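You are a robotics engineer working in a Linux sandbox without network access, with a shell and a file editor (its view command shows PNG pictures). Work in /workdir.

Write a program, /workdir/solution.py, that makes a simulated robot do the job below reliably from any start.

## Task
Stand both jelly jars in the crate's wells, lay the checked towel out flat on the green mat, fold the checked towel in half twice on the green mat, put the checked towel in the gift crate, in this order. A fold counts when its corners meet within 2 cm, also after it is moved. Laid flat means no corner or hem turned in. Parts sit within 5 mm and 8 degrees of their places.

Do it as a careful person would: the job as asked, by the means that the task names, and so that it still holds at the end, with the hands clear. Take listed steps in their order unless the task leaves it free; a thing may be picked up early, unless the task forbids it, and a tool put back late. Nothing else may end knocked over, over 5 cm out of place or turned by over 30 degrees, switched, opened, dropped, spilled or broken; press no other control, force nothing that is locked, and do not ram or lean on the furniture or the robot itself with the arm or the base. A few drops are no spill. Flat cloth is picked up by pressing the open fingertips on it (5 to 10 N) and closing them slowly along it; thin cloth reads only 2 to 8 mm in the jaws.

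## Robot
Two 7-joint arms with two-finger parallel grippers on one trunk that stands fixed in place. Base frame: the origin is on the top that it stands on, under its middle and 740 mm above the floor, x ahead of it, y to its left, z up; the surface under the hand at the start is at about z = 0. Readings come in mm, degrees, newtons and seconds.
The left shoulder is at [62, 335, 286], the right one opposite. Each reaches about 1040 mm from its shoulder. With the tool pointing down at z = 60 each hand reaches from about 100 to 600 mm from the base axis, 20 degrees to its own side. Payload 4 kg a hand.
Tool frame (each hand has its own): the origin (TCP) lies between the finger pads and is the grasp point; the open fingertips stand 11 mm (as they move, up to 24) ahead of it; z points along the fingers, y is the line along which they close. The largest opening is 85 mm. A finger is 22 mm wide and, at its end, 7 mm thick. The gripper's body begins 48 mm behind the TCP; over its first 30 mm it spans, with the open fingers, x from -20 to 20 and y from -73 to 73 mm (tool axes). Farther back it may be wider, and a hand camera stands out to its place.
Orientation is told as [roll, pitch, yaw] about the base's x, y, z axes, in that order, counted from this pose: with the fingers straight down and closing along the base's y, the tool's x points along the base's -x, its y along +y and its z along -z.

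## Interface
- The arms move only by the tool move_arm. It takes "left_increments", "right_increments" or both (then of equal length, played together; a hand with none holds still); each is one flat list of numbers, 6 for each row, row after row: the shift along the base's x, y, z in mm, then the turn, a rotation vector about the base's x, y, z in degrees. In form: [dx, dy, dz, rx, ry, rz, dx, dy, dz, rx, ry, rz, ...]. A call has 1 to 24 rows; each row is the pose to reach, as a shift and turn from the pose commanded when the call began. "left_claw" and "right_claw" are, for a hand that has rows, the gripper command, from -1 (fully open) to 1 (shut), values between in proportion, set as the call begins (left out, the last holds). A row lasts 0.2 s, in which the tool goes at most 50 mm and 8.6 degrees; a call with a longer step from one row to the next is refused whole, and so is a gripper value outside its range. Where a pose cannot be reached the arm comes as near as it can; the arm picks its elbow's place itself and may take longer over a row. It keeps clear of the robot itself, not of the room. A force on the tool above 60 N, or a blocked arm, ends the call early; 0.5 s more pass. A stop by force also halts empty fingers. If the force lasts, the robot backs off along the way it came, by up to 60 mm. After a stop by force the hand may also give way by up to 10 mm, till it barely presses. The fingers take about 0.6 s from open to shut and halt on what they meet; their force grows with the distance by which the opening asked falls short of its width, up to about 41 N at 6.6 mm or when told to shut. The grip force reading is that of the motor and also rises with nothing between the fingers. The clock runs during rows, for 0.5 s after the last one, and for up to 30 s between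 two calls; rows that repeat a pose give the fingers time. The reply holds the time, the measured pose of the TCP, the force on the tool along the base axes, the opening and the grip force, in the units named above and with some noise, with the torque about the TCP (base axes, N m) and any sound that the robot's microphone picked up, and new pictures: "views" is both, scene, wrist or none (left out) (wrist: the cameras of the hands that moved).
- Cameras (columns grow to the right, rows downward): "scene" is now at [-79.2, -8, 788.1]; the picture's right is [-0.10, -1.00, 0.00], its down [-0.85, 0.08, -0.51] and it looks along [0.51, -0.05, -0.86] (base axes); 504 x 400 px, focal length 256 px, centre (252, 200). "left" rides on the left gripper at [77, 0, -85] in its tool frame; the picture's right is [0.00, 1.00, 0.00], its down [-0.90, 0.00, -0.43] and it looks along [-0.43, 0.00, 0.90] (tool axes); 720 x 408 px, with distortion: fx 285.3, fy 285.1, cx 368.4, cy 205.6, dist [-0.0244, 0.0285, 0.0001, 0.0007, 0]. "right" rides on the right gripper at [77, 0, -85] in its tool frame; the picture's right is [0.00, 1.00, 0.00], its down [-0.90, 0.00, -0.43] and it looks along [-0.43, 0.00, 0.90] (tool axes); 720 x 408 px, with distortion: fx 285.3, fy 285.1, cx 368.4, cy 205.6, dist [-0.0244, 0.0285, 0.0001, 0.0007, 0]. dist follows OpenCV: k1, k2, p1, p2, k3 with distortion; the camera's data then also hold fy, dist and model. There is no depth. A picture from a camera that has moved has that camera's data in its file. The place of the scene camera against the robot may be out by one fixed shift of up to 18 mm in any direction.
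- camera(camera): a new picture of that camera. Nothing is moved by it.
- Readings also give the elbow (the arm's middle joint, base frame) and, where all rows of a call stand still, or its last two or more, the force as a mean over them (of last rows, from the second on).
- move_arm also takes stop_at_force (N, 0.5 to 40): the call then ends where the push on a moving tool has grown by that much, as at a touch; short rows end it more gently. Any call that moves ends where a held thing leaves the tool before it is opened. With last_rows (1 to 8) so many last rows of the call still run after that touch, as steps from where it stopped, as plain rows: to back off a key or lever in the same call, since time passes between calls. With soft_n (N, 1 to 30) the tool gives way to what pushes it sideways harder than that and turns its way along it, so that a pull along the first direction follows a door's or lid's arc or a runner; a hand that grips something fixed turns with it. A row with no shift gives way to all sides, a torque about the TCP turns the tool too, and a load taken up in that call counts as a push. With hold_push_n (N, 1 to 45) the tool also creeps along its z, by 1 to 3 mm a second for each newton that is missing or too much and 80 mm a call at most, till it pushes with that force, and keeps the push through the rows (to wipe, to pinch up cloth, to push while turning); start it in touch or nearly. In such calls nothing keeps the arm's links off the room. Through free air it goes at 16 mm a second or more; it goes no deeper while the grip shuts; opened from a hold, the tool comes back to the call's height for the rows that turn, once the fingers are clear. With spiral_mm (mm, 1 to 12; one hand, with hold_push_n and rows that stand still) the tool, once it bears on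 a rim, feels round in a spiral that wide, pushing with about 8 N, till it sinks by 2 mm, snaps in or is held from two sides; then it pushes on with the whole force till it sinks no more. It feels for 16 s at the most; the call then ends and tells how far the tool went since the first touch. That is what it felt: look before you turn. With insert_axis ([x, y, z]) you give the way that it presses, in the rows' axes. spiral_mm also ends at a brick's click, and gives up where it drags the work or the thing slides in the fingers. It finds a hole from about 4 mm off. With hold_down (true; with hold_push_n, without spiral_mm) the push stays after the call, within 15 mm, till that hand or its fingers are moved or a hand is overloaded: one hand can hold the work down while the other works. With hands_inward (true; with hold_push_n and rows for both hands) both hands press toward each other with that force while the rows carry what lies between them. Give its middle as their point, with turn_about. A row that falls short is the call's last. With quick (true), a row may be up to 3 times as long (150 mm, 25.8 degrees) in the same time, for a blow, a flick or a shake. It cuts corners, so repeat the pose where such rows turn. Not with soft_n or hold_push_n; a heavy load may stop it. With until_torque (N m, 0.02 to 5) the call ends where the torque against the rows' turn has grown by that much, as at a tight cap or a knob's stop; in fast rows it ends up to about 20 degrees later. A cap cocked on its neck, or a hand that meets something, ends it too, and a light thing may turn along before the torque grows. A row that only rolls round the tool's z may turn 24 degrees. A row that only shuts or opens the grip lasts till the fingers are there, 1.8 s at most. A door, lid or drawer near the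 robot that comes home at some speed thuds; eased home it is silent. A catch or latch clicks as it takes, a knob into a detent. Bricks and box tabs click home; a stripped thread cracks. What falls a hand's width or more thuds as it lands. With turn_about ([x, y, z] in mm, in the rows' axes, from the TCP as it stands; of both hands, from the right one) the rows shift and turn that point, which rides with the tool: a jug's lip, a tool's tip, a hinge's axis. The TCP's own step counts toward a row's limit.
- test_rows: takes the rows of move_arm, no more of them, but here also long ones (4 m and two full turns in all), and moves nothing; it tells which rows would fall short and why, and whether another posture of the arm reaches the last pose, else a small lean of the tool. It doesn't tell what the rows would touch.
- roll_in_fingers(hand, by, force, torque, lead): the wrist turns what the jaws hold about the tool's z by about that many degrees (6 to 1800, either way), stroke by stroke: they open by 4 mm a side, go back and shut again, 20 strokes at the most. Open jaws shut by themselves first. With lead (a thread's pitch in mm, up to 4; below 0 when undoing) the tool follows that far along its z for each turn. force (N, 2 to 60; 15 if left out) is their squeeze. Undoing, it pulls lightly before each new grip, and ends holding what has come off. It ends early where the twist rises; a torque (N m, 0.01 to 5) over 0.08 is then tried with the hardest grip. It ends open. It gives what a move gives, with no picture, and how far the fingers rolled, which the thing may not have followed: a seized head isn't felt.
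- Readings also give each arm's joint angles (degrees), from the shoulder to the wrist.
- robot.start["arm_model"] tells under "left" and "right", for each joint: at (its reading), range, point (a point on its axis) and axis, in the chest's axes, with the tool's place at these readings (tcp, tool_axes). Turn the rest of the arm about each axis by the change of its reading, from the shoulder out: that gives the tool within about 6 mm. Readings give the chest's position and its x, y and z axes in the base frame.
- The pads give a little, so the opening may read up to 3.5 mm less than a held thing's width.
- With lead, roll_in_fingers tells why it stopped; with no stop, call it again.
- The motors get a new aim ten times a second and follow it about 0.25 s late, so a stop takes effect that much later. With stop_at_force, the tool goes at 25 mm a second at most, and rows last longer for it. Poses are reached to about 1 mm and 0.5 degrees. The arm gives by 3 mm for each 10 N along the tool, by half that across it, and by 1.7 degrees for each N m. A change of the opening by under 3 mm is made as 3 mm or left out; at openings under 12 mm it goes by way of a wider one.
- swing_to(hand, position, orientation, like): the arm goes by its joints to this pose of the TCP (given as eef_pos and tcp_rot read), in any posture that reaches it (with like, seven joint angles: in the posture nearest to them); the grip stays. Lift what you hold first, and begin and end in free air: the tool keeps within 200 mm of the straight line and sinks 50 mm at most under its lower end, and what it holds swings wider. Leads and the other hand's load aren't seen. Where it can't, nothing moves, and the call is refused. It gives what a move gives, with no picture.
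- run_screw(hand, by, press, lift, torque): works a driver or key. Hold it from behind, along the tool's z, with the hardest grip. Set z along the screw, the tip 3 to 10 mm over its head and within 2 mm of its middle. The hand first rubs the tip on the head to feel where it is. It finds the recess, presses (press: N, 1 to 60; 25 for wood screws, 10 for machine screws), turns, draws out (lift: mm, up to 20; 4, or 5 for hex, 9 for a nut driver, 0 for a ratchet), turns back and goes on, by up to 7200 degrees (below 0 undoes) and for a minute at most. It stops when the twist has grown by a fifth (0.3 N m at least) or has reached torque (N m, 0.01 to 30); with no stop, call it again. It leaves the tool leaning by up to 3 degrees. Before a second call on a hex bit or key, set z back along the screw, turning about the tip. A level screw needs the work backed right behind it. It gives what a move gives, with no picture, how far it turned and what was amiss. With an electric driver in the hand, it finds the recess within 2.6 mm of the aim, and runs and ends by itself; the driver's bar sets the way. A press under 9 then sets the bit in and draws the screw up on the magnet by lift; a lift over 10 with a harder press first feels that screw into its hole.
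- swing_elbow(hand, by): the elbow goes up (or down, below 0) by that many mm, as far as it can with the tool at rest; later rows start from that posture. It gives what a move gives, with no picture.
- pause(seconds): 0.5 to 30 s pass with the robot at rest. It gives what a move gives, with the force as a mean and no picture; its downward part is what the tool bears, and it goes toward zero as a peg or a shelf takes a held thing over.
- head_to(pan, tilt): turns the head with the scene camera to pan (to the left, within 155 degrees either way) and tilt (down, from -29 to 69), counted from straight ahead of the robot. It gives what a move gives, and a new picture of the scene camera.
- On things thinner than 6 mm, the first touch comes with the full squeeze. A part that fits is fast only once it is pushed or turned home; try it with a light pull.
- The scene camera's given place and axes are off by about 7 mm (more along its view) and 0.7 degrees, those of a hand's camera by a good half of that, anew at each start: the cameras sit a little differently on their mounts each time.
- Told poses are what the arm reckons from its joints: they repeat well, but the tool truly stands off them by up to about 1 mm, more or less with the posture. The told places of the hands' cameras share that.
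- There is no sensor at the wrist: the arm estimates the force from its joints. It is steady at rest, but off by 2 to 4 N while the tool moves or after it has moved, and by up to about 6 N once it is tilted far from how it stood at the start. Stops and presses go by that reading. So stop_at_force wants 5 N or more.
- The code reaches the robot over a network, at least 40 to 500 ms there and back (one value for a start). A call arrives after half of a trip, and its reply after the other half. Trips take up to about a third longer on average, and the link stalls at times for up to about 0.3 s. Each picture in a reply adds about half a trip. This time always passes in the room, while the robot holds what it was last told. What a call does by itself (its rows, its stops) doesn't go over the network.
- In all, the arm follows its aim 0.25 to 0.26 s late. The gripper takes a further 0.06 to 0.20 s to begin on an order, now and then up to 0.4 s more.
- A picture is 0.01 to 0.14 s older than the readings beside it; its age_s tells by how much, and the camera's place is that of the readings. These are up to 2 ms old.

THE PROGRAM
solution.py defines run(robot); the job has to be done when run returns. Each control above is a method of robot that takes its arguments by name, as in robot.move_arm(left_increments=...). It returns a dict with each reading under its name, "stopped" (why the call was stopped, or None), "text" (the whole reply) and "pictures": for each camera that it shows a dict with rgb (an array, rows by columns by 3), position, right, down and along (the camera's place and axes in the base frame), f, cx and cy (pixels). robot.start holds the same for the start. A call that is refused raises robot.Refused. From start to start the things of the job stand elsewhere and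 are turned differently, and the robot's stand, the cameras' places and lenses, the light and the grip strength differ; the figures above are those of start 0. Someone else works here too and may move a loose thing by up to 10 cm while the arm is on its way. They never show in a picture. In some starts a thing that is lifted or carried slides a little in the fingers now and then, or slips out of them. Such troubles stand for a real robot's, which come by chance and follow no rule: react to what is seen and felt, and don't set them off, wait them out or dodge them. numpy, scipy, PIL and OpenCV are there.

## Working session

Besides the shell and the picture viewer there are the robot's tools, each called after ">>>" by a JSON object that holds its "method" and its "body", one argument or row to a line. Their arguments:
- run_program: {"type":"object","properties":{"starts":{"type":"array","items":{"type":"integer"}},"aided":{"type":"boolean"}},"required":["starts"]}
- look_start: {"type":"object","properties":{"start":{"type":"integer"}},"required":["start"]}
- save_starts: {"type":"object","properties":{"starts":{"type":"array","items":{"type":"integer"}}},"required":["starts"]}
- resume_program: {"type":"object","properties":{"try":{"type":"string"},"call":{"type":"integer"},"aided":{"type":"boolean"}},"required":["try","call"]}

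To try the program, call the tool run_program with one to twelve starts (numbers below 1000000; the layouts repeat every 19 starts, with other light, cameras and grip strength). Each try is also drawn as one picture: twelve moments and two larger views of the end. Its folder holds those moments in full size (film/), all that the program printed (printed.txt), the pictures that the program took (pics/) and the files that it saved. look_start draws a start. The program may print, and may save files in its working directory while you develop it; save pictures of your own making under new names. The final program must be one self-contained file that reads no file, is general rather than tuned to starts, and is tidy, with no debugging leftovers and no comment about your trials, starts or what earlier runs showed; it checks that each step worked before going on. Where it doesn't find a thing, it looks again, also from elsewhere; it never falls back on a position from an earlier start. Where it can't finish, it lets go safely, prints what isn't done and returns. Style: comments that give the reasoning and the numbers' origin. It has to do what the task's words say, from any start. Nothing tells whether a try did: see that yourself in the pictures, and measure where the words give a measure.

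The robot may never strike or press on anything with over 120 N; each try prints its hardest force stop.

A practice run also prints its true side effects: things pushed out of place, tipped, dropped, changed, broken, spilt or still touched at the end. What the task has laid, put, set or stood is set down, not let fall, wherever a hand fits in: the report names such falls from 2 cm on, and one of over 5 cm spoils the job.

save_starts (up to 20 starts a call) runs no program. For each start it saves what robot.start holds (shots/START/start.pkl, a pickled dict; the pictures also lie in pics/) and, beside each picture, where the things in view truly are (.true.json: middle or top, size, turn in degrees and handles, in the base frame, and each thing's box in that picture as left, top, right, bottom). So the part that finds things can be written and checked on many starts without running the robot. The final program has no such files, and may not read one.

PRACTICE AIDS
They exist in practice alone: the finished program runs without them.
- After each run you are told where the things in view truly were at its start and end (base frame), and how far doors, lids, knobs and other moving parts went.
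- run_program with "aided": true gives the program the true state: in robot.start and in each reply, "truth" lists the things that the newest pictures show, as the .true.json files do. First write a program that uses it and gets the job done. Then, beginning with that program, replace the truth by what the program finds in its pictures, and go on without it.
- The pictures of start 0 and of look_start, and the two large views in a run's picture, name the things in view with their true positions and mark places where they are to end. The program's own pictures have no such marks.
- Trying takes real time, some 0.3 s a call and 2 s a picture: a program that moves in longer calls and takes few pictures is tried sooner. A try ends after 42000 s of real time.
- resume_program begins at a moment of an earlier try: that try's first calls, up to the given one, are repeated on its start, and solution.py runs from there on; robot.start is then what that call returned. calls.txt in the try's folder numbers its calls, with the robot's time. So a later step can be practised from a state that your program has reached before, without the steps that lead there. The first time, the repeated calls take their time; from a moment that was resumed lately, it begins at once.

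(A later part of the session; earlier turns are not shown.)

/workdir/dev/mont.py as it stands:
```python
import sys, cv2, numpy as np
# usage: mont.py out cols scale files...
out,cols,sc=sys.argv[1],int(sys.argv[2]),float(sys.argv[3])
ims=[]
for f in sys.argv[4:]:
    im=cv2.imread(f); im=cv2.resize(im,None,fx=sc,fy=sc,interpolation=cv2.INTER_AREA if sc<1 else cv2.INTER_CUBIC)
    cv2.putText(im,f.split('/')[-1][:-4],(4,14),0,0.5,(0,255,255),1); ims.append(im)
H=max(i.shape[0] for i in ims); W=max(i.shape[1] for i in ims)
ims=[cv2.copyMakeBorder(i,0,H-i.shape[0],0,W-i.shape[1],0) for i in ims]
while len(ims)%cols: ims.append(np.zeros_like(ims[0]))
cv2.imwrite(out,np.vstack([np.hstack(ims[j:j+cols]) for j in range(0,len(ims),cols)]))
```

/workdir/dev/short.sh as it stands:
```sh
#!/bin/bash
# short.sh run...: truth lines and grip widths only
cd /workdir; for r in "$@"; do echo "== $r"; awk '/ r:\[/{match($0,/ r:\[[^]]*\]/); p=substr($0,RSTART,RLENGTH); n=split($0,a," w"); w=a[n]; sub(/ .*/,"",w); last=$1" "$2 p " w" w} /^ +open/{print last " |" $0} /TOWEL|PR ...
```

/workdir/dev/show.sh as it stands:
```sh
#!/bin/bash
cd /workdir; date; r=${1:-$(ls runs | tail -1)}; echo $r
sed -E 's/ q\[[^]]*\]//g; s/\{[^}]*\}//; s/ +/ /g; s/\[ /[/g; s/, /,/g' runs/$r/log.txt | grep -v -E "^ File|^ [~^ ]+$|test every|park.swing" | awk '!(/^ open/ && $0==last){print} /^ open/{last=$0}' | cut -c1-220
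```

```bash
cd /workdir; for r in 086_start238 086_start241 086_start243; do echo == $r; dev/show.sh $r | grep -E -A12 "felt edge" | cut -c1-200; done; echo; tail -8 runs/086_start230/log.txt | cut -c1-200; dev/short.sh 084_start7 085_start7; ls runs/086_start230 | tail -12
```

```text
== 086_start238
NOTE felt edge -299.0472635654268 -0.01920151453862213
98 fold_lengthwise.feel_edge t 278.4 r:[379.1 -619.2 42.9 -180. -0. -51.8] F[-1.9,3.0,-1.8] w66.4 
100 fold_lengthwise t 285.3 l:[311.1 -118.3 101.1 90.6 -0. 0.2] F[0.9,0.0,0.9] w51.1 r:[315. -505. 99.3 -269.2 -0. 0.1] F[-0.4,0.5,1.9] w51.1 
101 fold_lengthwise t 286.4 l:[310.6 -118. 60.4 90.6 -0. 0.1] F[2.3,-0.3,0.5] w51.1 r:[315.4 -505.3 59.4 -269.3 -0. 0.1] F[-0.2,1.8,1.5] w51.1 
102 fold_lengthwise t 287.9 l:[309.8 -117.4 7.6 90.6 -0. 0.1] F[2.2,0.7,-0.8] w51.1 r:[314.3 -504.5 8.3 -269.2 0.1 0.1] F[1.1,-0.7,1.2] w51.1 
103 fold_lengthwise.press t 290.0 l:[310.4 -118.2 0.8 90.6 -0. 0.2] F[0.0,2.5,8.8] w52.0 [-0.2,0.44] r:[314.7 -504.5 1. -269.2 -0. 0.1] F[0.0,0.8,6.7] w51.7 [-0.36,0.15]
104 fold_lengthwise t 296.6 l:[310.2 -119.8 4.2 90.7 -0.2 0.2] F[-1.1,0.6,8.1] w2.3 [-0.12,0.15] r:[315.6 -505.1 5. -269.2 -0.2 0.5] F[0.2,0.7,7.9] w5.9 [-0.15,-0.02]
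105 fold_lengthwise t 299.1 l:[310. -117.2 22.4 90.8 -0.2 0.1] F[2.4,1.3,0.2] w2.3 r:[314.9 -504.4 25. -269.2 -0. 0.3] F[0.1,1.2,-0.6] w2.3 
 open 0.81 top 43.0 own [[185,-95,4],[433,-105,6],[394,-533,3],[190,-528,4]] d03 433 d12 430 d01 248 d23 204 dmax 488
106 fold_lengthwise t 303.4 l:[511.3 -165. 146.2 90.2 0.1 -0.2] F[4.3,0.0,-0.1] w2.3 r:[511.3 -551.3 146. -269.9 -0.2 -0.1] F[0.8,0.1,-0.1] w2.3 
 open 0.16 top 164.0 own [[500,-142,17],[509,-161,18],[507,-587,74],[487,-571,18]] d03 429 d12 430 d01 21 d23 62 dmax 449
107 fold_lengthwise t 307.8 l:[339.5 -162.3 13.4 89.8 0.2 0.2] F[1.1,-0.5,0.6] w2.3 r:[339.1 -552.8 16.4 -270. -0. -0.1] F[2.6,0.6,7.3] w2.9 
 open 0.48 top 32.0 own [[463,-141,3],[466,-159,5],[422,-585,4],[452,-575,3]] d03 434 d12 428 d01 18 d23 32 dmax 446
== 086_start241
NOTE felt edge -297.54165036700107 -0.34167661021573664
219 fold_lengthwise.feel_edge t 581.1 r:[379.4 -518.4 42.7 -179.5 0.2 -52.1] F[1.3,-0.3,-2.9] w66.0 
221 fold_lengthwise t 586.9 l:[308.3 -22.7 60.2 90.3 0.1 0.1] F[-0.8,1.1,0.1] w51.2 r:[310.1 -408.8 59.8 -270. -0. -8. ] F[1.3,-1.3,-2.1] w51.2 
222 fold_lengthwise t 588.0 l:[310.7 -20.5 7.6 89.9 -0.3 -0.1] F[-1.1,1.0,0.2] w51.2 r:[310.3 -409.7 9. -270. -0. -8.1] F[0.1,-0.3,0.2] w51.2 
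223 fold_lengthwise.press t 590.4 l:[311.1 -21.1 1. 90. -0.2 -0.2] F[-0.6,3.1,8.4] w51.6 [-0.07,-0.12] r:[310.4 -408.6 1.8 -270. -0. -7.8] F[0.3,1.9,9.4] w51.6 [-0.29,0.02]
224 fold_lengthwise t 596.8 l:[309.8 -22.7 4.6 90.1 -0.2 0.2] F[-3.7,0.2,8.0] w3.2 [-0.05,-0.24] r:[310.9 -409.2 5.5 -270.1 -0.3 -7.9] F[2.5,-0.3,8.2] w6.0 [0.08,0.16]
225 fold_lengthwise t 598.4 l:[310.7 -21.2 23.4 90.2 -0.3 0.1] F[-1.1,1.3,-0.9] w2.9 r:[310. -408.4 25.5 -270.2 -0.2 -8. ] F[2.0,-2.0,-2.6] w2.3 
 open 0.85 top 42.0 own [[184,1,9],[436,-9,3],[400,-439,3],[189,-431,14]] d03 432 d12 432 d01 252 d23 211 dmax 490
226 fold_lengthwise t 602.5 l:[512.6 -63.6 145.7 89.8 0.1 -0.3] F[-0.4,0.4,-0.4] w2.9 r:[512.7 -452.4 145.3 -269.6 0. -0.1] F[2.2,-0.3,-2.1] w2.3 
 open 0.15 top 163.0 own [[499,-42,15],[507,-64,20],[513,-488,75],[496,-474,20]] d03 432 d12 428 d01 24 d23 59 dmax 450
227 fold_lengthwise t 605.8 l:[339.1 -65.1 14.5 89.9 0.1 0.1] F[0.0,0.3,2.0] w2.9 r:[338.4 -452.4 17. -270.1 -0.3 -0.1] F[3.5,-1.7,5.7] w3.2 
 open 0.5 top 34.0 own [[465,-44,3],[467,-59,6],[425,-488,6],[454,-480,3]] d03 436 d12 431 d01 15 d23 30 dmax 446
228 fold_lengthwise t 607.5 l:[339.2 -65.1 14.5 89.9 0.1 0.1] F[0.0,0.3,1.9] w2.9 r:[338.4 -452.4 16.9 -270.1 -0.2 0. ] F[3.7,-1.7,6.0] w3.2 
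== 086_start243
NOTE felt edge -299.19656872658805 -0.7013714994328031
118 fold_lengthwise.feel_edge t 321.0 r:[380.4 -517.8 41.8 -180.3 -0.3 -51.9] F[-2.6,-0.7,-2.3] w66.5 
120 fold_lengthwise t 326.9 l:[314.5 -16.7 59.3 90. 0.1 -0. ] F[-0.7,-0.3,-0.5] w51.3 r:[316.6 -400.7 59.9 -269.8 -0.2 -7.2] F[-0.8,0.1,0.3] w51.3 
121 fold_lengthwise t 328.0 l:[316.9 -15.4 8.4 90. 0. 0.1] F[-0.9,1.3,-0.4] w51.3 r:[316. -401.8 9.1 -269.8 0. -6.8] F[-1.2,0.0,0.7] w51.3 
122 fold_lengthwise.press t 330.0 l:[316.6 -15.9 1.4 90. -0.1 0.2] F[-0.5,0.5,7.9] w51.5 [-0.17,-0.43] r:[316.4 -401. 1.9 -269.8 -0.1 -6.6] F[-1.7,1.0,8.4] w51.5 [-0.01,-0.22]
123 fold_lengthwise t 336.6 l:[315.7 -17.1 4.8 90.3 -0.3 0.2] F[-2.6,-0.3,8.0] w5.3 [-0.23,-0.2] r:[315.7 -401.7 5.5 -269.8 0.2 -6.6] F[-3.5,-1.3,9.0] w2.8 [-0.05,-0.37]
124 fold_lengthwise t 338.2 l:[315.9 -14.7 22.8 90.3 -0.3 0.1] F[-0.4,-0.4,-1.7] w2.3 r:[315.4 -401. 25. -269.8 0.2 -6.8] F[-1.9,1.7,-0.3] w2.3 
 open 0.9 top 41.0 own [[191,-429,3],[441,-426,3],[440,10,3],[188,7,3]] d03 436 d12 436 d01 250 d23 252 dmax 505
125 fold_lengthwise t 342.0 l:[513.9 -64.1 145.9 90.2 0.2 -0.2] F[-1.1,0.0,-0.7] w2.3 r:[514.4 -448.4 145.6 -270.1 -0.3 0. ] F[0.0,0.5,0.1] w2.3 
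 open 0.14 top 164.0 own [[487,-476,20],[491,-471,19],[502,-41,16],[498,-42,15]] d03 434 d12 430 d01 6 d23 4 dmax 435
126 fold_lengthwise t 345.5 l:[339.6 -63.6 14.5 89.8 0. 0.2] F[0.8,0.0,0.6] w2.3 r:[339. -448.8 14.3 -270.1 0.2 -0.1] F[0.1,1.1,1.1] w2.3 
 open 0.49 top 32.0 own [[464,-476,7],[468,-472,8],[468,-40,4],[465,-39,3]] d03 437 d12 432 d01 6 d23 3 dmax 437
127 fold_lengthwise t 347.3 l:[339.7 -63.6 14.6 89.8 0.1 0.1] F[0.4,0.3,-0.5] w2.3 r:[339.4 -448.9 14.4 -270.1 0.2 -0.1] F[0.1,1.1,1.0] w2.3 

114 look.try_move t 303.2 {'right_claw': -1.0, 'left_claw': -1.0}  l:[419.6 200.2 259.9  90.2   0.   -0.3] F[-0.6, -1.4, 1.3] w85.1  q[  3  13 -20   5  64] r:[ 300.8 -327.4  217.  -179.9  -12.1   -0.2
115 park.swing t 307.2 {'hand': 'right', 'position': [420.0, -380.6921307288807, 283.0], 'orientation': [0.0, 0.0, -89.99999999999999], 'like': [-45, 25, -50, 90, 22, 75, 55]} 
TOWEL 115 area 0.49 open 0.51 top 11.0 own [[447, -541, -9], [445, -539, -12], [443, -110, 3], [447, -111, 4]] d03 430 d12 429 d01 4 d23 4 dmax 431
NOTE quad [[301.0, -520.0], [447.0, -565.0], [446.0, -108.0], [298.0, -112.0]] sides [152.7 457.4 147.4 407.6] lacking [ 0.3 10.9  5.2  3.2] area 1.029
PRINT Beginning the towel again: the fold is not even
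116 let_go.try_move t 308.2   l:[419.6 199.9 259.8  90.2   0.   -0.3] F[-0.6, -1.3, 1.4] w85.1  q[  3  13 -20   5  64] r:[ 420.2 -380.7  260.6  -89.9    0.1   -0.1] F[-2.0, 0.9, -0.3] w85.1  q[-59  22
PRINT Not done: the towel is not folded in the crate
117 let_go.try_move t 309.2   l:[419.6 199.9 259.8  90.2   0.   -0.3] F[-0.6, -1.3, 1.3] w85.1  q[  3  13 -20   5  64] r:[ 420.2 -380.7  260.5  -89.9    0.1   -0.1] F[-2.0, 0.9, -0.3] w85.1  q[-59  22
== 084_start7
TOWEL 0 area 0.25 top 22.0 own [[441,-157,3],[445,-159,4],[443,-148,4],[439,-153,10]] max 11
NOTE apex [378.1 -367.5]
8 stow2 r:[377.6 -573.3 9.8 -180. 0.1 -0.1] w6.0 | top 30.0 own [[441,-379,3],[445,-382,4],[443,-373,4],[439,-378,10]] max 9
9 stow2 r:[377.9 -586.2 12.4 -180. 0.2 -0. ] w36.0 | top 20.0 own [[441,-386,3],[445,-389,4],[443,-380,4],[439,-384,10]] max 10
12 stow2.scoop r:[377.8 -547. 25.7 -180.1 -0.2 -52.1] w66.0 | top 24.0 own [[441,-386,3],[445,-389,4],[443,-380,4],[439,-384,10]] max 10
17 stow2.scoop r:[378.5 -571.2 5.4 -180.1 0.2 -52.1] w4.8 | top 32.0 own [[441,-387,3],[445,-390,4],[442,-383,4],[438,-388,9]] max 9
18 stow2 r:[377.7 -410.1 279.4 -179.8 -0.1 -0. ] w4.3 | top 310.0 own [[436,-408,93],[436,-404,90],[431,-392,88],[431,-392,94]] max 17
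20 stow2 r:[98.1 136.1 212.6 -90.2 24.8 -0.1] w4.3 | top 239.0 own [[115,197,28],[109,194,24],[93,196,23],[91,192,30]] max 25
21 stow2 r:[293.3 135.4 70.4 -90.1 30. 0. ] w4.1 | top 96.0 own [[157,208,6],[153,205,7],[149,202,7],[153,198,11]] max 12
22 stow2 r:[347.9 136.3 23.3 -89.8 15.5 0.1] w4.3 | top 52.0 own [[176,206,6],[173,203,7],[169,199,7],[173,196,12]] max 12
24 stow2 r:[355.3 135.9 140.9 -89.8 15.1 -0. ] w30.5 | top 25.0 own [[178,206,6],[174,203,7],[170,199,7],[174,196,12]] max 12
== 085_start7
TOWEL 0 area 0.25 top 22.0 own [[441,-157,3],[445,-159,4],[443,-148,4],[439,-153,10]] max 11
NOTE apex [378.1 -367.5]
8 stow2 r:[377.8 -337.7 26. -179.9 0. -8.1] w4.8 | top 45.0 own [[441,-157,3],[445,-159,4],[443,-150,4],[439,-160,9]] max 12
9 stow2 r:[377.3 -178.9 295.2 -179.8 0.3 -0.1] w4.8 | top 312.0 own [[435,-187,97],[428,-184,91],[419,-170,91],[413,-166,105]] max 31
10 stow2 r:[98.7 136.3 213.4 -90. 24.8 -0.1] w4.3 | top 229.0 own [[105,198,14],[105,193,10],[86,189,11],[79,180,19]] max 32
11 stow2 r:[293.5 136.3 69.7 -90. 30.1 -0.1] w4.3 | top 84.0 own [[138,206,6],[136,202,13],[137,203,15],[145,197,16]] max 15
12 stow2 r:[347.8 135.7 23.2 -90.3 14.9 -0.2] w4.8 | top 46.0 own [[160,204,6],[156,199,9],[157,200,11],[166,194,12]] max 13
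14 stow2 r:[355.5 135.4 140.9 -90.2 14.9 -0.1] w29.5 | top 28.0 own [[160,204,6],[156,199,9],[157,200,11],[166,194,12]] max 13
p114_try_move_left.png
p114_try_move_right.json
p114_try_move_right.png
pics
printed.txt
solution.py
t01_036.png
t02_054.png
t03_071.png
t04_087.png
t05_095.png
t06_115.png
```

```bash
cd /workdir; python3 dev/mont.py view/m.png 3 0.8 $(ls runs/086_start230/t*.png | tail -1) $(ls runs/086_start238/t*.png | tail -2) $(ls runs/086_start241/t*.png | tail -3)
```

```text
(no output)
```

View /workdir/view/m.png

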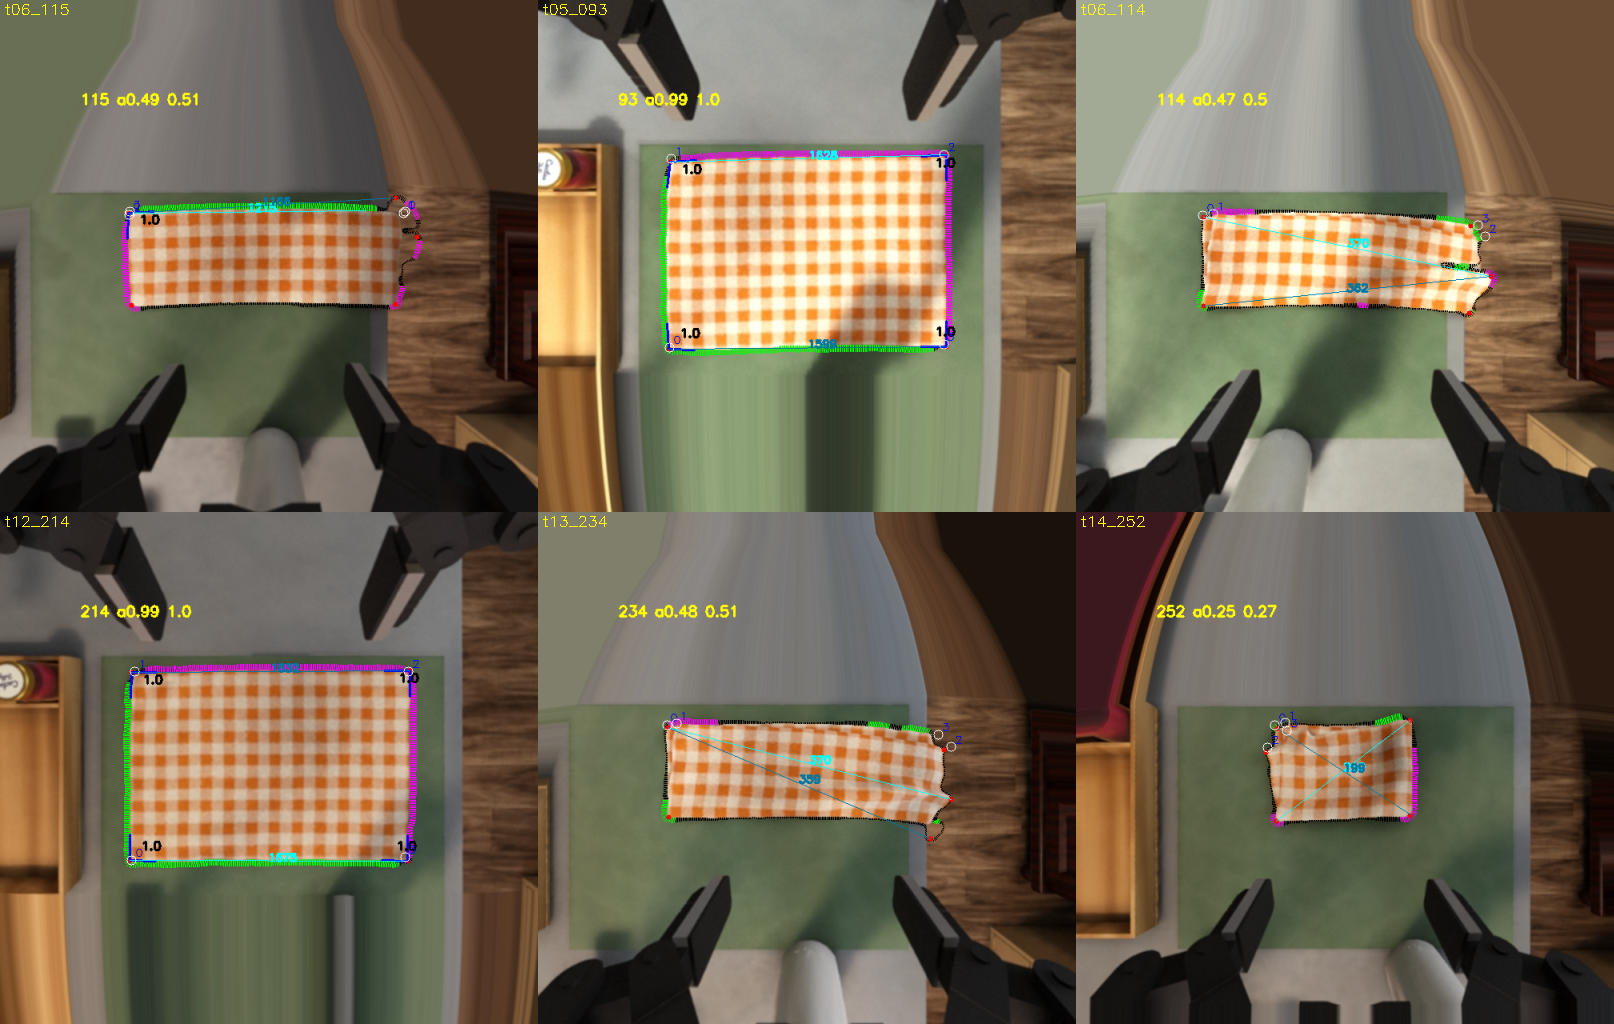

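```bash
cd /workdir; python3 dev/mont.py view/m.png 3 0.75 runs/086_start238/p105_*_right.png runs/086_start241/p225_*_right.png runs/086_start243/p124_*_right.png runs/086_start238/p105_*_left.png runs/086_start241/p225_*_left.png runs/086_start243/p124_*_left.png runs/086_start238/p106_*_right.png runs/086_start241/p226_*_right.png runs/086_start243/p125_*_right.png; for r in runs/086_*; do grep -E "^[0-9]+ fold_lengthwise(.press)? .*hold_push" $r/log.txt | sed -E 's/ q\[[^]]*\]//g; s/\{[^}]*\}//; s/ +/ /g; s/\[ /[/g; s/, /,/g' | sed "s/^/${r: -3} /" | cut -c1-220; done
```

```text
228 105 fold_lengthwise.press t 258.2 l:[311.8 -21.4 1.3 90.2 -0.2 -0.1] F[-2.4,0.5,9.0] w52.1 [0.32,-0.08] r:[314. -406.5 3. -269.8 -0.1 -7. ] F[1.9,0.8,2.0] w51.1 [-0.19,0.21]
228 106 fold_lengthwise.press t 260.0 l:[311.5 -21.4 1.3 90.3 -0.3 -0. ] F[-1.3,0.7,7.5] w52.1 [0.21,-0.13] r:[314.8 -406.2 2. -269.8 -0.1 -6.9] F[0.7,0.7,7.5] w51.5 [-0.16,0.16]
228 107 fold_lengthwise t 266.4 l:[311.7 -22.9 5. 90.3 -0.4 0.2] F[-1.5,-3.1,7.9] w2.8 [0.32,0.12] r:[314.5 -406.7 5.5 -269.4 -0.2 -6.8] F[0.9,0.9,8.3] w4.3 [-0.22,-0.03]
229 120 fold_lengthwise.press t 331.2 l:[311.8 -17.8 1. 90.8 -0. -0. ] F[-1.8,1.8,8.2] w52.0 [0.11,0.08] r:[315.9 -404.6 2.3 -269.4 -0. -5.8] F[-1.5,-1.4,3.2] w51.2 [0.39,0.09]
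229 121 fold_lengthwise.press t 333.2 l:[311.8 -17.8 1. 90.8 -0. -0. ] F[-1.8,2.2,8.1] w52.0 [0.09,0.1] r:[316. -404.7 1.9 -269.4 0.1 -5.7] F[-2.1,-1.2,7.9] w51.7 [0.41,0.15]
229 122 fold_lengthwise t 336.4 l:[310.8 -19.7 4.7 90.5 -0.2 -0. ] F[-2.7,1.4,7.5] w2.4 [-0.17,0.12] r:[314.9 -404.4 5.4 -269.5 0.1 -5.5] F[-1.9,-0.2,7.5] w2.4 [-0.09,0.33]
230 104 fold_lengthwise.press t 273.6 l:[309.5 -21.8 1.1 91.2 0. -0.2] F[-0.9,-0.1,6.2] w51.1 [0.05,0.12] r:[316.7 -404.4 1.8 -269.1 -0. -6. ] F[0.5,0.4,8.6] w52.2 [0.09,0.34]
230 105 fold_lengthwise t 280.2 l:[309.2 -22.6 4.5 91.2 0.1 0. ] F[-1.8,0.2,7.9] w3.3 [-0.02,0.03] r:[316.4 -405.2 5.5 -269.1 0.3 -5.8] F[-0.2,-1.2,7.9] w3.0 [-0.08,0.29]
231 122 fold_lengthwise.press t 311.0 l:[308.9 -20.3 1.2 90.6 0. -0.1] F[-0.3,0.5,7.9] w52.0 [0.43,0.01] r:[312.3 -406.2 2. -269.4 0.2 -6.8] F[0.1,0.0,3.3] w50.8 [0.12,-0.07]
231 123 fold_lengthwise.press t 312.8 l:[308.9 -20.3 1.2 90.6 0. -0.1] F[-0.3,0.5,7.9] w52.0 [0.42,0.02] r:[312.5 -406.2 1.8 -269.4 0.1 -6.8] F[-0.3,-0.1,7.7] w51.2 [0.09,-0.07]
231 124 fold_lengthwise t 319.2 l:[308. -22.5 4.8 90.5 -0.3 0.4] F[0.4,-2.2,7.9] w2.8 [0.48,0.26] r:[311.7 -406. 5.9 -269.4 -0. -6.7] F[-1.6,-0.6,7.5] w4.0 [0.07,0.11]
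232 134 fold_lengthwise.press t 379.5 l:[309.5 -70.1 0.9 90.2 -0.1 -0. ] F[-0.8,1.9,8.3] w51.7 [0.1,-0.09] r:[311.2 -456.3 0.9 -270.1 -0. -0. ] F[-1.2,-0.9,8.4] w51.7 [0.05,0.12]
232 135 fold_lengthwise t 386.2 l:[309. -72.1 4.5 90.2 0.1 0.4] F[-2.9,0.6,8.3] w2.7 [0.0,0.01] r:[309.8 -456. 4.7 -270. 0. 0.1] F[-1.2,-0.9,8.5] w2.3 [0.04,0.27]
235 115 fold_lengthwise.press t 328.7 l:[312.4 -66.6 1.4 90.4 -0.2 0.1] F[0.3,2.3,8.1] w51.5 [0.05,0.28] r:[315.3 -449.6 1.5 -269.5 -0.2 0.3] F[0.3,-0.7,3.0] w51.2 [0.15,-0.05]
235 116 fold_lengthwise.press t 330.8 l:[312.4 -66.6 1.4 90.4 -0.2 0.1] F[0.3,2.2,8.0] w51.5 [0.06,0.28] r:[315.3 -449.7 1.2 -269.5 -0.1 0.3] F[-0.3,0.2,7.9] w51.5 [-0.04,0.02]
235 117 fold_lengthwise t 337.5 l:[311.2 -68.7 4.8 90.3 -0.3 0.4] F[-3.4,-0.7,7.3] w3.1 [0.19,0.0] r:[314.9 -449.9 4.4 -270. -0.2 0.4] F[-0.6,0.9,8.1] w2.3 [-0.09,-0.15]
236 107 fold_lengthwise.press t 291.6 l:[313.6 -117. 1.2 90.7 -0.1 -0. ] F[-1.2,0.5,8.5] w51.5 [0.36,0.04] r:[317.2 -504.3 1.3 -269.4 -0. 0.2] F[-1.5,0.9,7.8] w51.5 [-0.11,-0.05]
236 108 fold_lengthwise t 296.8 l:[312.3 -119.3 4.4 90.6 -0.2 0.2] F[-3.2,-2.0,7.7] w2.6 [0.3,-0.07] r:[316.4 -504.6 4.8 -269.6 -0.2 0.5] F[-2.0,1.0,8.2] w2.6 [-0.24,0.06]
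238 103 fold_lengthwise.press t 290.0 l:[310.4 -118.2 0.8 90.6 -0. 0.2] F[0.0,2.5,8.8] w52.0 [-0.2,0.44] r:[314.7 -504.5 1. -269.2 -0. 0.1] F[0.0,0.8,6.7] w51.7 [-0.36,0.15]
238 104 fold_lengthwise t 296.6 l:[310.2 -119.8 4.2 90.7 -0.2 0.2] F[-1.1,0.6,8.1] w2.3 [-0.12,0.15] r:[315.6 -505.1 5. -269.2 -0.2 0.5] F[0.2,0.7,7.9] w5.9 [-0.15,-0.02]
239 146 fold_lengthwise.press t 379.5 l:[273.1 -68.6 1.6 89.9 -0. -0.1] F[-0.4,1.5,8.0] w51.2 [0.16,0.13] r:[269. -453.2 2.5 -270.4 -0.1 -10.8] F[2.5,1.9,4.5] w51.6 [-0.5,0.44]
239 147 fold_lengthwise.press t 381.3 l:[273.1 -68.6 1.5 89.9 -0. -0.1] F[-0.3,1.5,8.1] w51.2 [0.16,0.13] r:[269.1 -453.1 2.3 -270.4 -0.1 -10.7] F[1.7,0.4,7.8] w51.6 [-0.5,0.43]
239 148 fold_lengthwise t 387.7 l:[271.9 -70.6 4.7 89.5 -0.1 0.1] F[-0.5,-1.1,8.0] w2.4 [0.12,0.36] r:[270.4 -454.2 5.7 -270.2 -0.1 -10.7] F[1.7,-0.6,9.2] w5.2 [-0.22,0.2]
241 223 fold_lengthwise.press t 590.4 l:[311.1 -21.1 1. 90. -0.2 -0.2] F[-0.6,3.1,8.4] w51.6 [-0.07,-0.12] r:[310.4 -408.6 1.8 -270. -0. -7.8] F[0.3,1.9,9.4] w51.6 [-0.29,0.02]
241 224 fold_lengthwise t 596.8 l:[309.8 -22.7 4.6 90.1 -0.2 0.2] F[-3.7,0.2,8.0] w3.2 [-0.05,-0.24] r:[310.9 -409.2 5.5 -270.1 -0.3 -7.9] F[2.5,-0.3,8.2] w6.0 [0.08,0.16]
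242 101 fold_lengthwise.press t 274.3 l:[271.8 -70.2 1.2 91.1 -0. -0. ] F[-0.4,1.2,7.5] w51.5 [0.06,0.07] r:[277.7 -456.5 2.3 -269.5 0.2 -8.7] F[0.5,0.2,8.5] w51.2 [-0.06,0.19]
242 102 fold_lengthwise t 280.8 l:[270.4 -72.2 4.6 90.7 -0.3 0.3] F[-1.2,-0.3,8.9] w2.6 [0.1,0.17] r:[277.7 -457.2 5.6 -269.4 -0. -8.8] F[0.1,1.0,8.7] w5.8 [-0.22,0.12]
243 122 fold_lengthwise.press t 330.0 l:[316.6 -15.9 1.4 90. -0.1 0.2] F[-0.5,0.5,7.9] w51.5 [-0.17,-0.43] r:[316.4 -401. 1.9 -269.8 -0.1 -6.6] F[-1.7,1.0,8.4] w51.5 [-0.01,-0.22]
243 123 fold_lengthwise t 336.6 l:[315.7 -17.1 4.8 90.3 -0.3 0.2] F[-2.6,-0.3,8.0] w5.3 [-0.23,-0.2] r:[315.7 -401.7 5.5 -269.8 0.2 -6.6] F[-3.5,-1.3,9.0] w2.8 [-0.05,-0.37]
```

View /workdir/view/m.png

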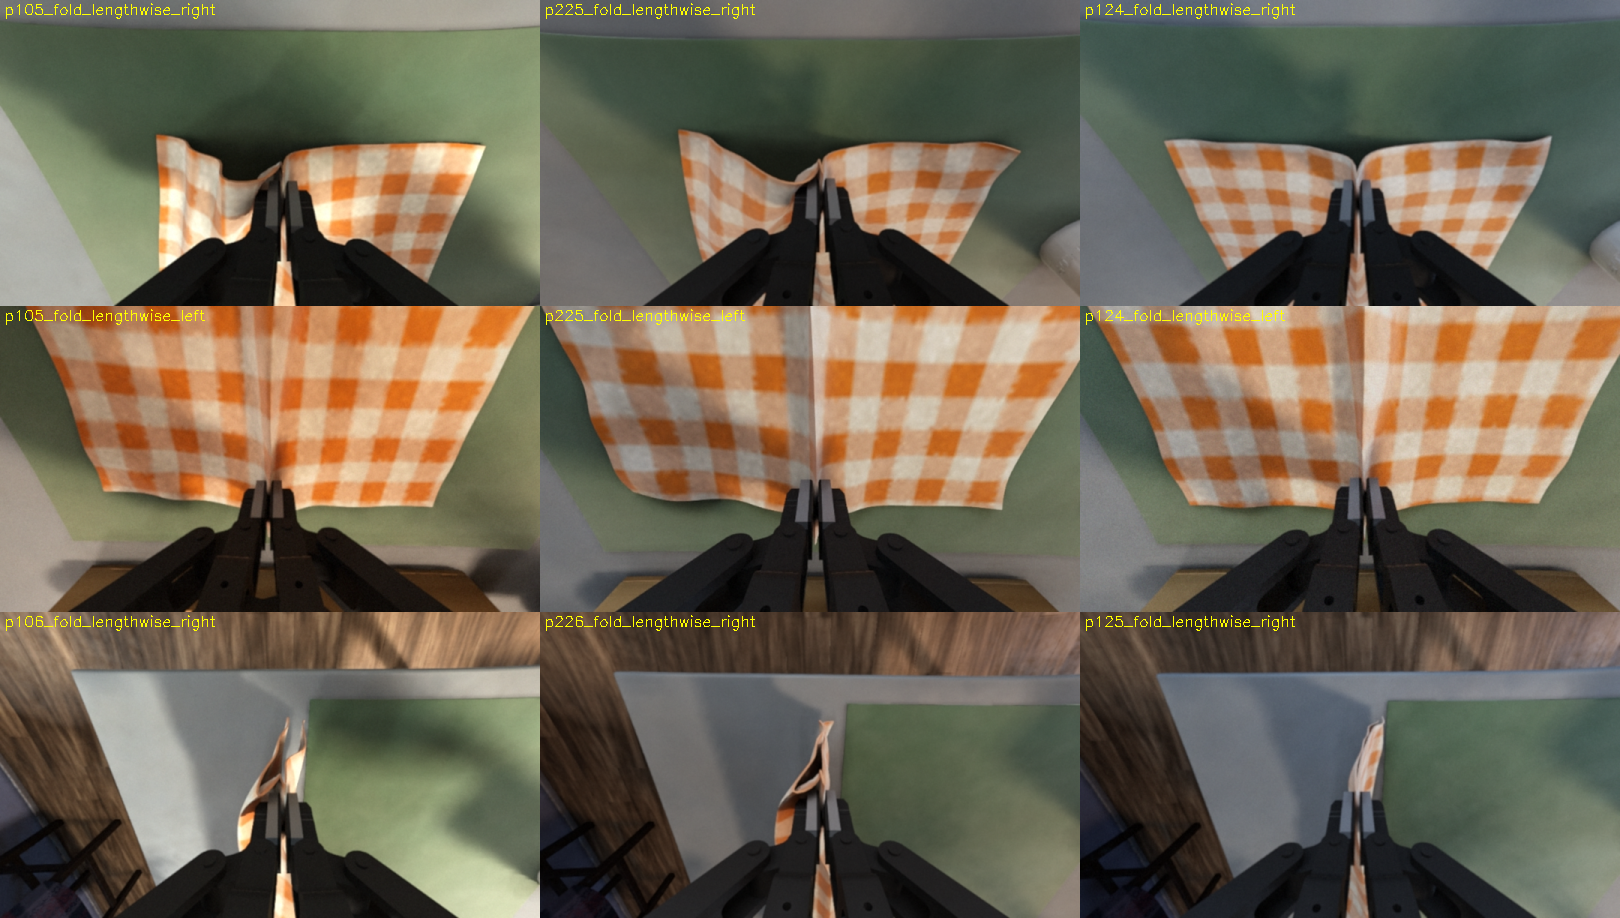

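```bash
cd /workdir; cat dev/ds.py dev/tcorner.py; grep -H -E "NOTE (quad|survey)" runs/086_*/log.txt | sed 's/runs.086_//; s/.log.txt:NOTE//' | awk '/survey/ || /area 1\.0[0-9]*$|area 0\.9[0-9]*$/' | cut -c1-200 | tail -70
```

```text
import sys,glob,json,cv2,re,numpy as np,types,os
np.set_printoptions(precision=1,suppress=True,linewidth=200)
M=types.ModuleType('m'); exec(''.join(open(f).read() for f in sorted(glob.glob('/workdir/src/[012]*.py'))),M.__dict__)
def mount_of(run,cam='right'):
    L=open(f'/workdir/runs/{run}/log.txt').read()
    m=re.search(r"'%s': array\(\[(.*?)\]"%cam,L); return np.array(eval('['+m[1]+']')) if m else np.array([-0.9,-0.2,5,-0.3,-0.1,-0.2])
def picture(f):
    J=json.load(open(f[:-4]+'.json')); p=J['cam']; p['rgb']=cv2.imread(f)[...,::-1]; return p,J['truth']
def load(run,call,z,cam='right'):
    fs=[f for f in sorted(glob.glob(f'/workdir/runs/{run}/p*_{cam}.png')) if int(f.split('/')[-1][1:4])<=call]; f=fs[-1]
    p,T=picture(f); v=M.View(p,cam,mount_of(run,cam))
    t=[t for t in T if 'towel' in t['name']][0]
    cr=[c for c in T if c['name']=='gift crate']; keep=[(np.r_[cr[-1]['centre'][:2],0.],M.CRATE.size+24)] if cr and 'centre' in cr[-1] and cam=='right' else []
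    return M.Towel(v,t['centre'][:2],z,keep),np.array(t['own_corners'],float),t
def looks(pattern,lo,hi):
    for run in sorted(glob.glob('/workdir/runs/'+pattern)):
        run=run.split('/')[-1]
        if not os.path.exists(f'/workdir/runs/{run}/log.txt'): continue
        for call,a in re.findall(r'TOWEL (\d+) area (\S+)',open(f'/workdir/runs/{run}/log.txt').read()):
            if lo<=float(a)<=hi: yield run,int(call),float(a)
import sys,glob,json,cv2,re,numpy as np,types
np.set_printoptions(precision=1,suppress=True,linewidth=200)
M=types.ModuleType('m'); exec(''.join(open(f).read() for f in sorted(glob.glob('/workdir/src/[012]*.py'))),M.__dict__)
def load(run,call,z,cam='right'):
    L=open(f'/workdir/runs/{run}/log.txt').read()
    m=re.search(r"'%s': array\(\[(.*?)\]"%cam,L); mount=np.array(eval('['+m[1]+']')) if m else np.array([-0.9,-0.2,5,-0.3,-0.1,-0.2])
    fs=[f for f in sorted(glob.glob(f'/workdir/runs/{run}/p*_look_{cam}.png')) if int(f.split('/')[-1][1:4])<=call]; f=fs[-1]
    J=json.load(open(f[:-4]+'.json')); p=J['cam']; p['rgb']=cv2.imread(f)[...,::-1]; v=M.View(p,cam,mount)
    t=[t for t in J['truth'] if 'towel' in t['name']][0]
    cr=[c for c in J['truth'] if c['name']=='gift crate']; keep=[(np.r_[cr[-1]['centre'][:2],0.],M.CRATE.size+24)] if cr and 'centre' in cr[-1] and cam=='right' else []
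    return M.Towel(v,t['centre'][:2],z,keep),np.array(t['own_corners'],float)
if __name__=='__main__':
  for run in sorted(glob.glob('/workdir/runs/037_*')):
    run=run.split('/')[-1]
    for call,a in re.findall(r'TOWEL (\d+) area (\S+)',open(f'/workdir/runs/{run}/log.txt').read()):
        if float(a)<.955: continue
        t,c=load(run,int(call),3.0); out=[]
        for k in range(4):
            q=t.quad()[k]; tr=c[M.dist(c[:,:2],q).argmin()]; fs=t.first_stripes(k); p=t.top_corner(k,fs); ways=t.corner_frame(k)[1]
            out.append(f"{(fs%36).astype(int)} e{np.round(ways@(tr[:2]-p)).astype(int)} z{tr[2]:.0f} q{M.dist(t.line,q).min():.0f} g{-cv2.pointPolygonTest(t.line.astype(np.float32),tuple(map(float,p)),True):.0f}")
        print(run[4:],call,' | '.join(out))
start228 survey [np.float64(161.0), np.float64(107.0)] [ 283.6 -220.1    0.1] [301.1 186.    0.1] {'left': array([ 1.7, -2.9,  4.2,  0.1, -0.8,  0.1]), 'right': array([ 1.3,  4.1,  0.2,  0.3, -0.1, -0
start228 quad [[306.0, -431.0], [569.0, -435.0], [587.0, 7.0], [300.0, 6.0]] sides [263.4 442.4 287.4 436.8] lacking [1.7 1.  7.4 4.6] area 0.909
start228 quad [[159.0, -430.0], [461.0, -435.0], [457.0, 6.0], [160.0, 1.0]] sides [301.4 441.1 297.1 430.9] lacking [1.7 4.2 4.5 5.7] area 0.996
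start228 quad [[302.0, -542.0], [448.0, -534.0], [445.0, -107.0], [303.0, -110.0]] sides [146.1 427.1 142.7 431.3] lacking [1.  3.5 2.4 1.1] area 0.987
start228 quad [[308.0, -322.0], [458.0, -318.0], [445.0, -93.0], [299.0, -106.0]] sides [150.4 225.5 145.9 216.8] lacking [ 4.5  1.8 10.8  1. ] area 1.003
start229 survey [np.float64(184.0), np.float64(93.0)] [ 284.6 -220.8   -0. ] [303.  185.2  -0.1] {'left': array([-1.9, -0.7,  5.1,  0.5, -0.3, -0.2]), 'right': array([-0. ,  1. , -3.4, -0.1,  0.1,  0.
start229 quad [[300.0, -426.0], [586.0, -433.0], [601.0, 5.0], [304.0, 7.0]] sides [286.2 438.5 297.3 433.2] lacking [ 2.6 11.9  2.4  0.3] area 0.961
start229 quad [[161.0, -430.0], [460.0, -431.0], [458.0, 10.0], [161.0, 3.0]] sides [298.7 440.3 297.1 433.2] lacking [3.1 4.2 2.  2.6] area 0.997
start229 quad [[303.0, -544.0], [447.0, -536.0], [445.0, -106.0], [299.0, -109.0]] sides [143.8 430.2 146.6 434.8] lacking [1.  4.8 2.8 2.2] area 1.011
start229 quad [[303.0, -322.0], [453.0, -322.0], [441.0, -101.0], [298.0, -104.0]] sides [150.  221.9 143.5 218.3] lacking [2.4 2.4 4.4 2.3] area 0.987
start230 survey [np.float64(153.0), np.float64(126.0)] [ 283.7 -220.7    0. ] [302.1 185.3  -0. ] {'left': array([ 0. , -0.1,  2. , -0. , -0.1, -0.6]), 'right': array([ 3. ,  1.2, -3.1,  0.3, -0.1,  0
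start230 quad [[305.0, -425.0], [595.0, -428.0], [589.0, 10.0], [305.0, 8.0]] sides [290.9 438.5 283.9 433.3] lacking [2.5 6.9 5.6 4.1] area 0.962
start230 quad [[163.0, -429.0], [461.0, -430.0], [453.0, 8.0], [157.0, 0.0]] sides [297.9 438.3 297.  428.9] lacking [3.1 4.1 4.9 6.8] area 0.983
start230 quad [[301.0, -520.0], [447.0, -565.0], [446.0, -108.0], [298.0, -112.0]] sides [152.7 457.4 147.4 407.6] lacking [ 0.3 10.9  5.2  3.2] area 1.029
start231 survey [np.float64(141.0), np.float64(102.0)] [ 283.8 -220.9    0. ] [301.6 185.1   0. ] {'left': array([-3.2,  4.1,  2.5,  0. ,  0.1,  0. ]), 'right': array([-0.1,  0.9, -6.1,  0. ,  0.3, -0
start231 quad [[299.0, -420.0], [582.0, -427.0], [589.0, 9.0], [303.0, 7.0]] sides [283.6 436.1 286.  427.4] lacking [ 1.8  3.3 16.6  1.9] area 0.953
start231 quad [[160.0, -426.0], [458.0, -433.0], [454.0, 6.0], [157.0, 0.0]] sides [298.1 438.9 297.5 426.1] lacking [2.7 3.9 4.  2.9] area 0.987
start231 quad [[301.0, -540.0], [446.0, -534.0], [445.0, -104.0], [298.0, -106.0]] sides [145.3 430.2 146.5 434.4] lacking [6.3 1.2 6.2 1.9] area 1.034
start231 quad [[305.0, -320.0], [453.0, -317.0], [444.0, -96.0], [297.0, -101.0]] sides [147.9 221.4 146.6 219.5] lacking [2.5 1.7 5.9 2.2] area 0.986
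start232 survey [np.float64(174.0), np.float64(102.0)] [ 283.9 -270.    -0. ] [302.6 136.3  -0.1] {'left': array([-0.5,  1.8,  5.7,  0. , -0.4, -0.1]), 'right': array([ 0.5, -0.1, -3.2, -0. ,  0.4, -0
start232 quad [[305.0, -477.0], [588.0, -478.0], [595.0, -42.0], [305.0, -42.0]] sides [282.5 435.5 290.1 434.7] lacking [3.4 5.9 7.  4.5] area 0.958
start232 quad [[159.0, -481.0], [454.0, -482.0], [455.0, -45.0], [154.0, -47.0]] sides [295.1 437.  301.  433.5] lacking [2.9 4.2 2.8 6.9] area 0.992
start232 quad [[301.0, -591.0], [447.0, -591.0], [447.0, -156.0], [299.0, -158.0]] sides [145.6 435.4 147.6 433.5] lacking [0.6 1.3 2.2 2.5] area 1.026
start232 quad [[303.0, -370.0], [453.0, -366.0], [445.0, -148.0], [300.0, -147.0]] sides [150.1 218.  144.7 222.6] lacking [2.8 2.2 3.8 2.5] area 0.986
start235 survey [np.float64(182.0), np.float64(119.0)] [ 284.  -270.    -0.1] [302.9 135.8  -0.2] {'left': array([-0. ,  1.2, -2.5, -0.4,  0. ,  0. ]), 'right': array([-0.9,  0.5, -6.6,  0. ,  0.3, -0
start235 quad [[321.0, -455.0], [601.0, -461.0], [589.0, -50.0], [327.0, -30.0]] sides [279.6 410.8 263.2 425.2] lacking [4.4 4.  1.2 3. ] area 0.925
start235 quad [[159.0, -475.0], [461.0, -479.0], [451.0, -45.0], [160.0, -50.0]] sides [301.7 434.1 291.7 424.8] lacking [2.4 3.5 2.7 3.4] area 0.978
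start235 quad [[299.0, -594.0], [445.0, -581.0], [442.0, -157.0], [301.0, -159.0]] sides [146.9 424.8 140.8 434.5] lacking [2.1 2.6 3.5 1. ] area 1.001
start235 quad [[301.0, -371.0], [452.0, -371.0], [443.0, -147.0], [299.0, -152.0]] sides [150.1 223.4 144.6 218.4] lacking [3.5 2.6 4.8 1.1] area 0.987
start236 survey [np.float64(194.0), np.float64(122.0)] [ 285.  -320.2    0. ] [302.9  85.6  -0. ] {'left': array([ 2.7, -2.6,  3.5, -0.1, -0.3, -0. ]), 'right': array([-1.2, -0.7, -2.3, -0.4,  0.3,  0
start236 quad [[301.0, -532.0], [590.0, -524.0], [602.0, -98.0], [309.0, -99.0]] sides [289.2 426.4 293.1 433.1] lacking [ 4.1 10.4  8.5  1.3] area 0.911
start236 quad [[163.0, -529.0], [462.0, -527.0], [459.0, -89.0], [163.0, -97.0]] sides [298.8 437.7 295.8 431.7] lacking [2.8 5.8 2.2 2.2] area 0.99
start236 quad [[302.0, -642.0], [449.0, -633.0], [447.0, -203.0], [300.0, -207.0]] sides [146.8 429.8 146.6 435.4] lacking [0.8 5.7 3.6 1.4] area 1.011
start236 quad [[303.0, -415.0], [454.0, -415.0], [447.0, -194.0], [300.0, -195.0]] sides [151.4 220.2 147.5 220. ] lacking [2.2 2.5 7.8 2.3] area 0.989
start238 survey [np.float64(140.0), np.float64(97.0)] [ 283.9 -320.5   -0. ] [302.4  85.8  -0.1] {'left': array([ 4.9,  1.9, -7.1,  0.3,  0. ,  0.1]), 'right': array([-2.3, -0.5,  5.3,  0.4,  0.7,  0.
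start238 quad [[314.0, -524.0], [603.0, -519.0], [587.0, -94.0], [305.0, -89.0]] sides [288.8 425.7 281.4 434.9] lacking [4.2 4.9 2.4 1.8] area 0.96
start238 quad [[162.0, -531.0], [460.0, -531.0], [453.0, -99.0], [159.0, -97.0]] sides [298.1 432.4 294.1 434.4] lacking [4.3 3.1 2.3 2.8] area 0.992
start238 quad [[283.0, -685.0], [428.0, -625.0], [441.0, -205.0], [299.0, -209.0]] sides [156.7 419.5 142.  477.2] lacking [54.7  2.1  3.4  0.6] area 0.972
start239 survey [np.float64(175.0), np.float64(107.0)] [ 233.8 -269.8   -0.1] [252.6 135.8  -0.1] {'left': array([-0.9,  1.6,  0.5,  0.5, -0.1, -0.3]), 'right': array([ 0.1,  3.9, -2.7, -0.2, -0. ,  0
start239 quad [[284.0, -463.0], [566.0, -481.0], [583.0, -49.0], [296.0, -58.0]] sides [282.2 433.1 286.9 405.2] lacking [10.5  3.9  4.1  0.5] area 0.932
start239 quad [[119.0, -477.0], [414.0, -481.0], [417.0, -44.0], [121.0, -46.0]] sides [295.1 437.2 295.3 430.9] lacking [3.3 3.6 3.4 5. ] area 0.984
start239 quad [[251.0, -596.0], [395.0, -580.0], [394.0, -154.0], [247.0, -158.0]] sides [145.1 426.4 147.1 437.6] lacking [1.2 2.6 2.2 3. ] area 0.992
start239 quad [[253.0, -370.0], [404.0, -368.0], [391.0, -148.0], [247.0, -151.0]] sides [151.5 219.9 144.1 218.7] lacking [2.  2.1 4.  1.7] area 0.976
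start241 survey [np.float64(154.0), np.float64(101.0)] [ 284.1 -221.2   -0. ] [302.4 184.9  -0. ] {'left': array([ 0.2,  3.9,  8.2, -0.3, -0. , -0.1]), 'right': array([-2.4,  1.6, -0.9, -0.2, -0.1,  0
start241 quad [[301.0, -418.0], [599.0, -413.0], [572.0, -25.0], [308.0, 13.0]] sides [298.3 388.9 267.2 431. ] lacking [3.1 5.2 0.3 3.8] area 0.944
start241 quad [[300.0, -422.0], [591.0, -427.0], [563.0, 5.0], [304.0, 13.0]] sides [290.2 432.8 259.  434.6] lacking [2.3 7.5 3.  2.3] area 0.902
start241 quad [[160.0, -430.0], [456.0, -434.0], [453.0, -0.0], [158.0, 3.0]] sides [296.3 434.3 295.3 432.9] lacking [1.3 5.5 4.4 1.5] area 0.992
start241 quad [[290.0, -539.0], [430.0, -543.0], [445.0, -108.0], [300.0, -110.0]] sides [140.4 435.8 145.2 429.5] lacking [ 0.9 20.1  4.7  2.3] area 1.0
start241 quad [[303.0, -324.0], [454.0, -324.0], [447.0, -92.0], [294.0, -113.0]] sides [151.5 232.3 154.1 211.8] lacking [ 3.9  3.1 21.1  1.2] area 0.988
start242 survey [np.float64(206.0), np.float64(105.0)] [ 234.4 -270.2    0. ] [252.2 135.7  -0. ] {'left': array([ 0.2,  3.4,  2.1,  0.4, -0.4, -0.1]), 'right': array([  0.5,  -3.2, -11.6,  -0.2,  -0.
start242 quad [[304.0, -479.0], [589.0, -479.0], [596.0, -48.0], [303.0, -41.0]] sides [284.6 430.4 293.8 437.2] lacking [ 1.  10.6  3.8  4.4] area 0.93
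start242 quad [[123.0, -483.0], [423.0, -482.0], [416.0, -42.0], [121.0, -49.0]] sides [300.3 440.  294.8 434.5] lacking [0.1 4.7 4.  5.4] area 1.0
start242 quad [[253.0, -592.0], [398.0, -582.0], [394.0, -155.0], [248.0, -158.0]] sides [145.6 427.6 145.8 433.8] lacking [0. 4. 4. 1.] area 1.013
start242 quad [[252.0, -367.0], [402.0, -367.0], [392.0, -146.0], [247.0, -148.0]] sides [149.9 221.6 145.1 218.9] lacking [1.6 3.1 4.9 2.6] area 0.983
start243 survey [np.float64(137.0), np.float64(97.0)] [ 285.1 -219.2   -0. ] [303.4 186.8  -0. ] {'left': array([-4.3,  3.7,  4.6,  0.2, -0.2, -0.3]), 'right': array([ 0.2,  0.2, -2.7, -0.2,  0.3, -0.
start243 quad [[256.0, -293.0], [684.0, -296.0], [684.0, -2.0], [256.0, 2.0]] sides [427.7 294.3 428.8 294.3] lacking [1.8 4.2 3.6 6.8] area 0.973
start243 quad [[300.0, -431.0], [590.0, -428.0], [594.0, 3.0], [300.0, 5.0]] sides [289.8 431.1 294.9 435.5] lacking [3.  9.2 4.1 1.5] area 0.932
start243 quad [[161.0, -423.0], [462.0, -428.0], [462.0, 11.0], [163.0, 4.0]] sides [300.9 438.1 299.1 426.6] lacking [6.2 3.6 3.7 2.2] area 0.991
start243 quad [[304.0, -533.0], [449.0, -536.0], [448.0, -103.0], [301.0, -108.0]] sides [145.6 433.7 147.5 424.7] lacking [1.8 5.  4.3 1.3] area 1.012
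start243 quad [[307.0, -319.0], [458.0, -318.0], [445.0, -98.0], [299.0, -98.0]] sides [151.2 220.3 146.  221.3] lacking [2.1 2.1 3.  3.8] area 0.995
```

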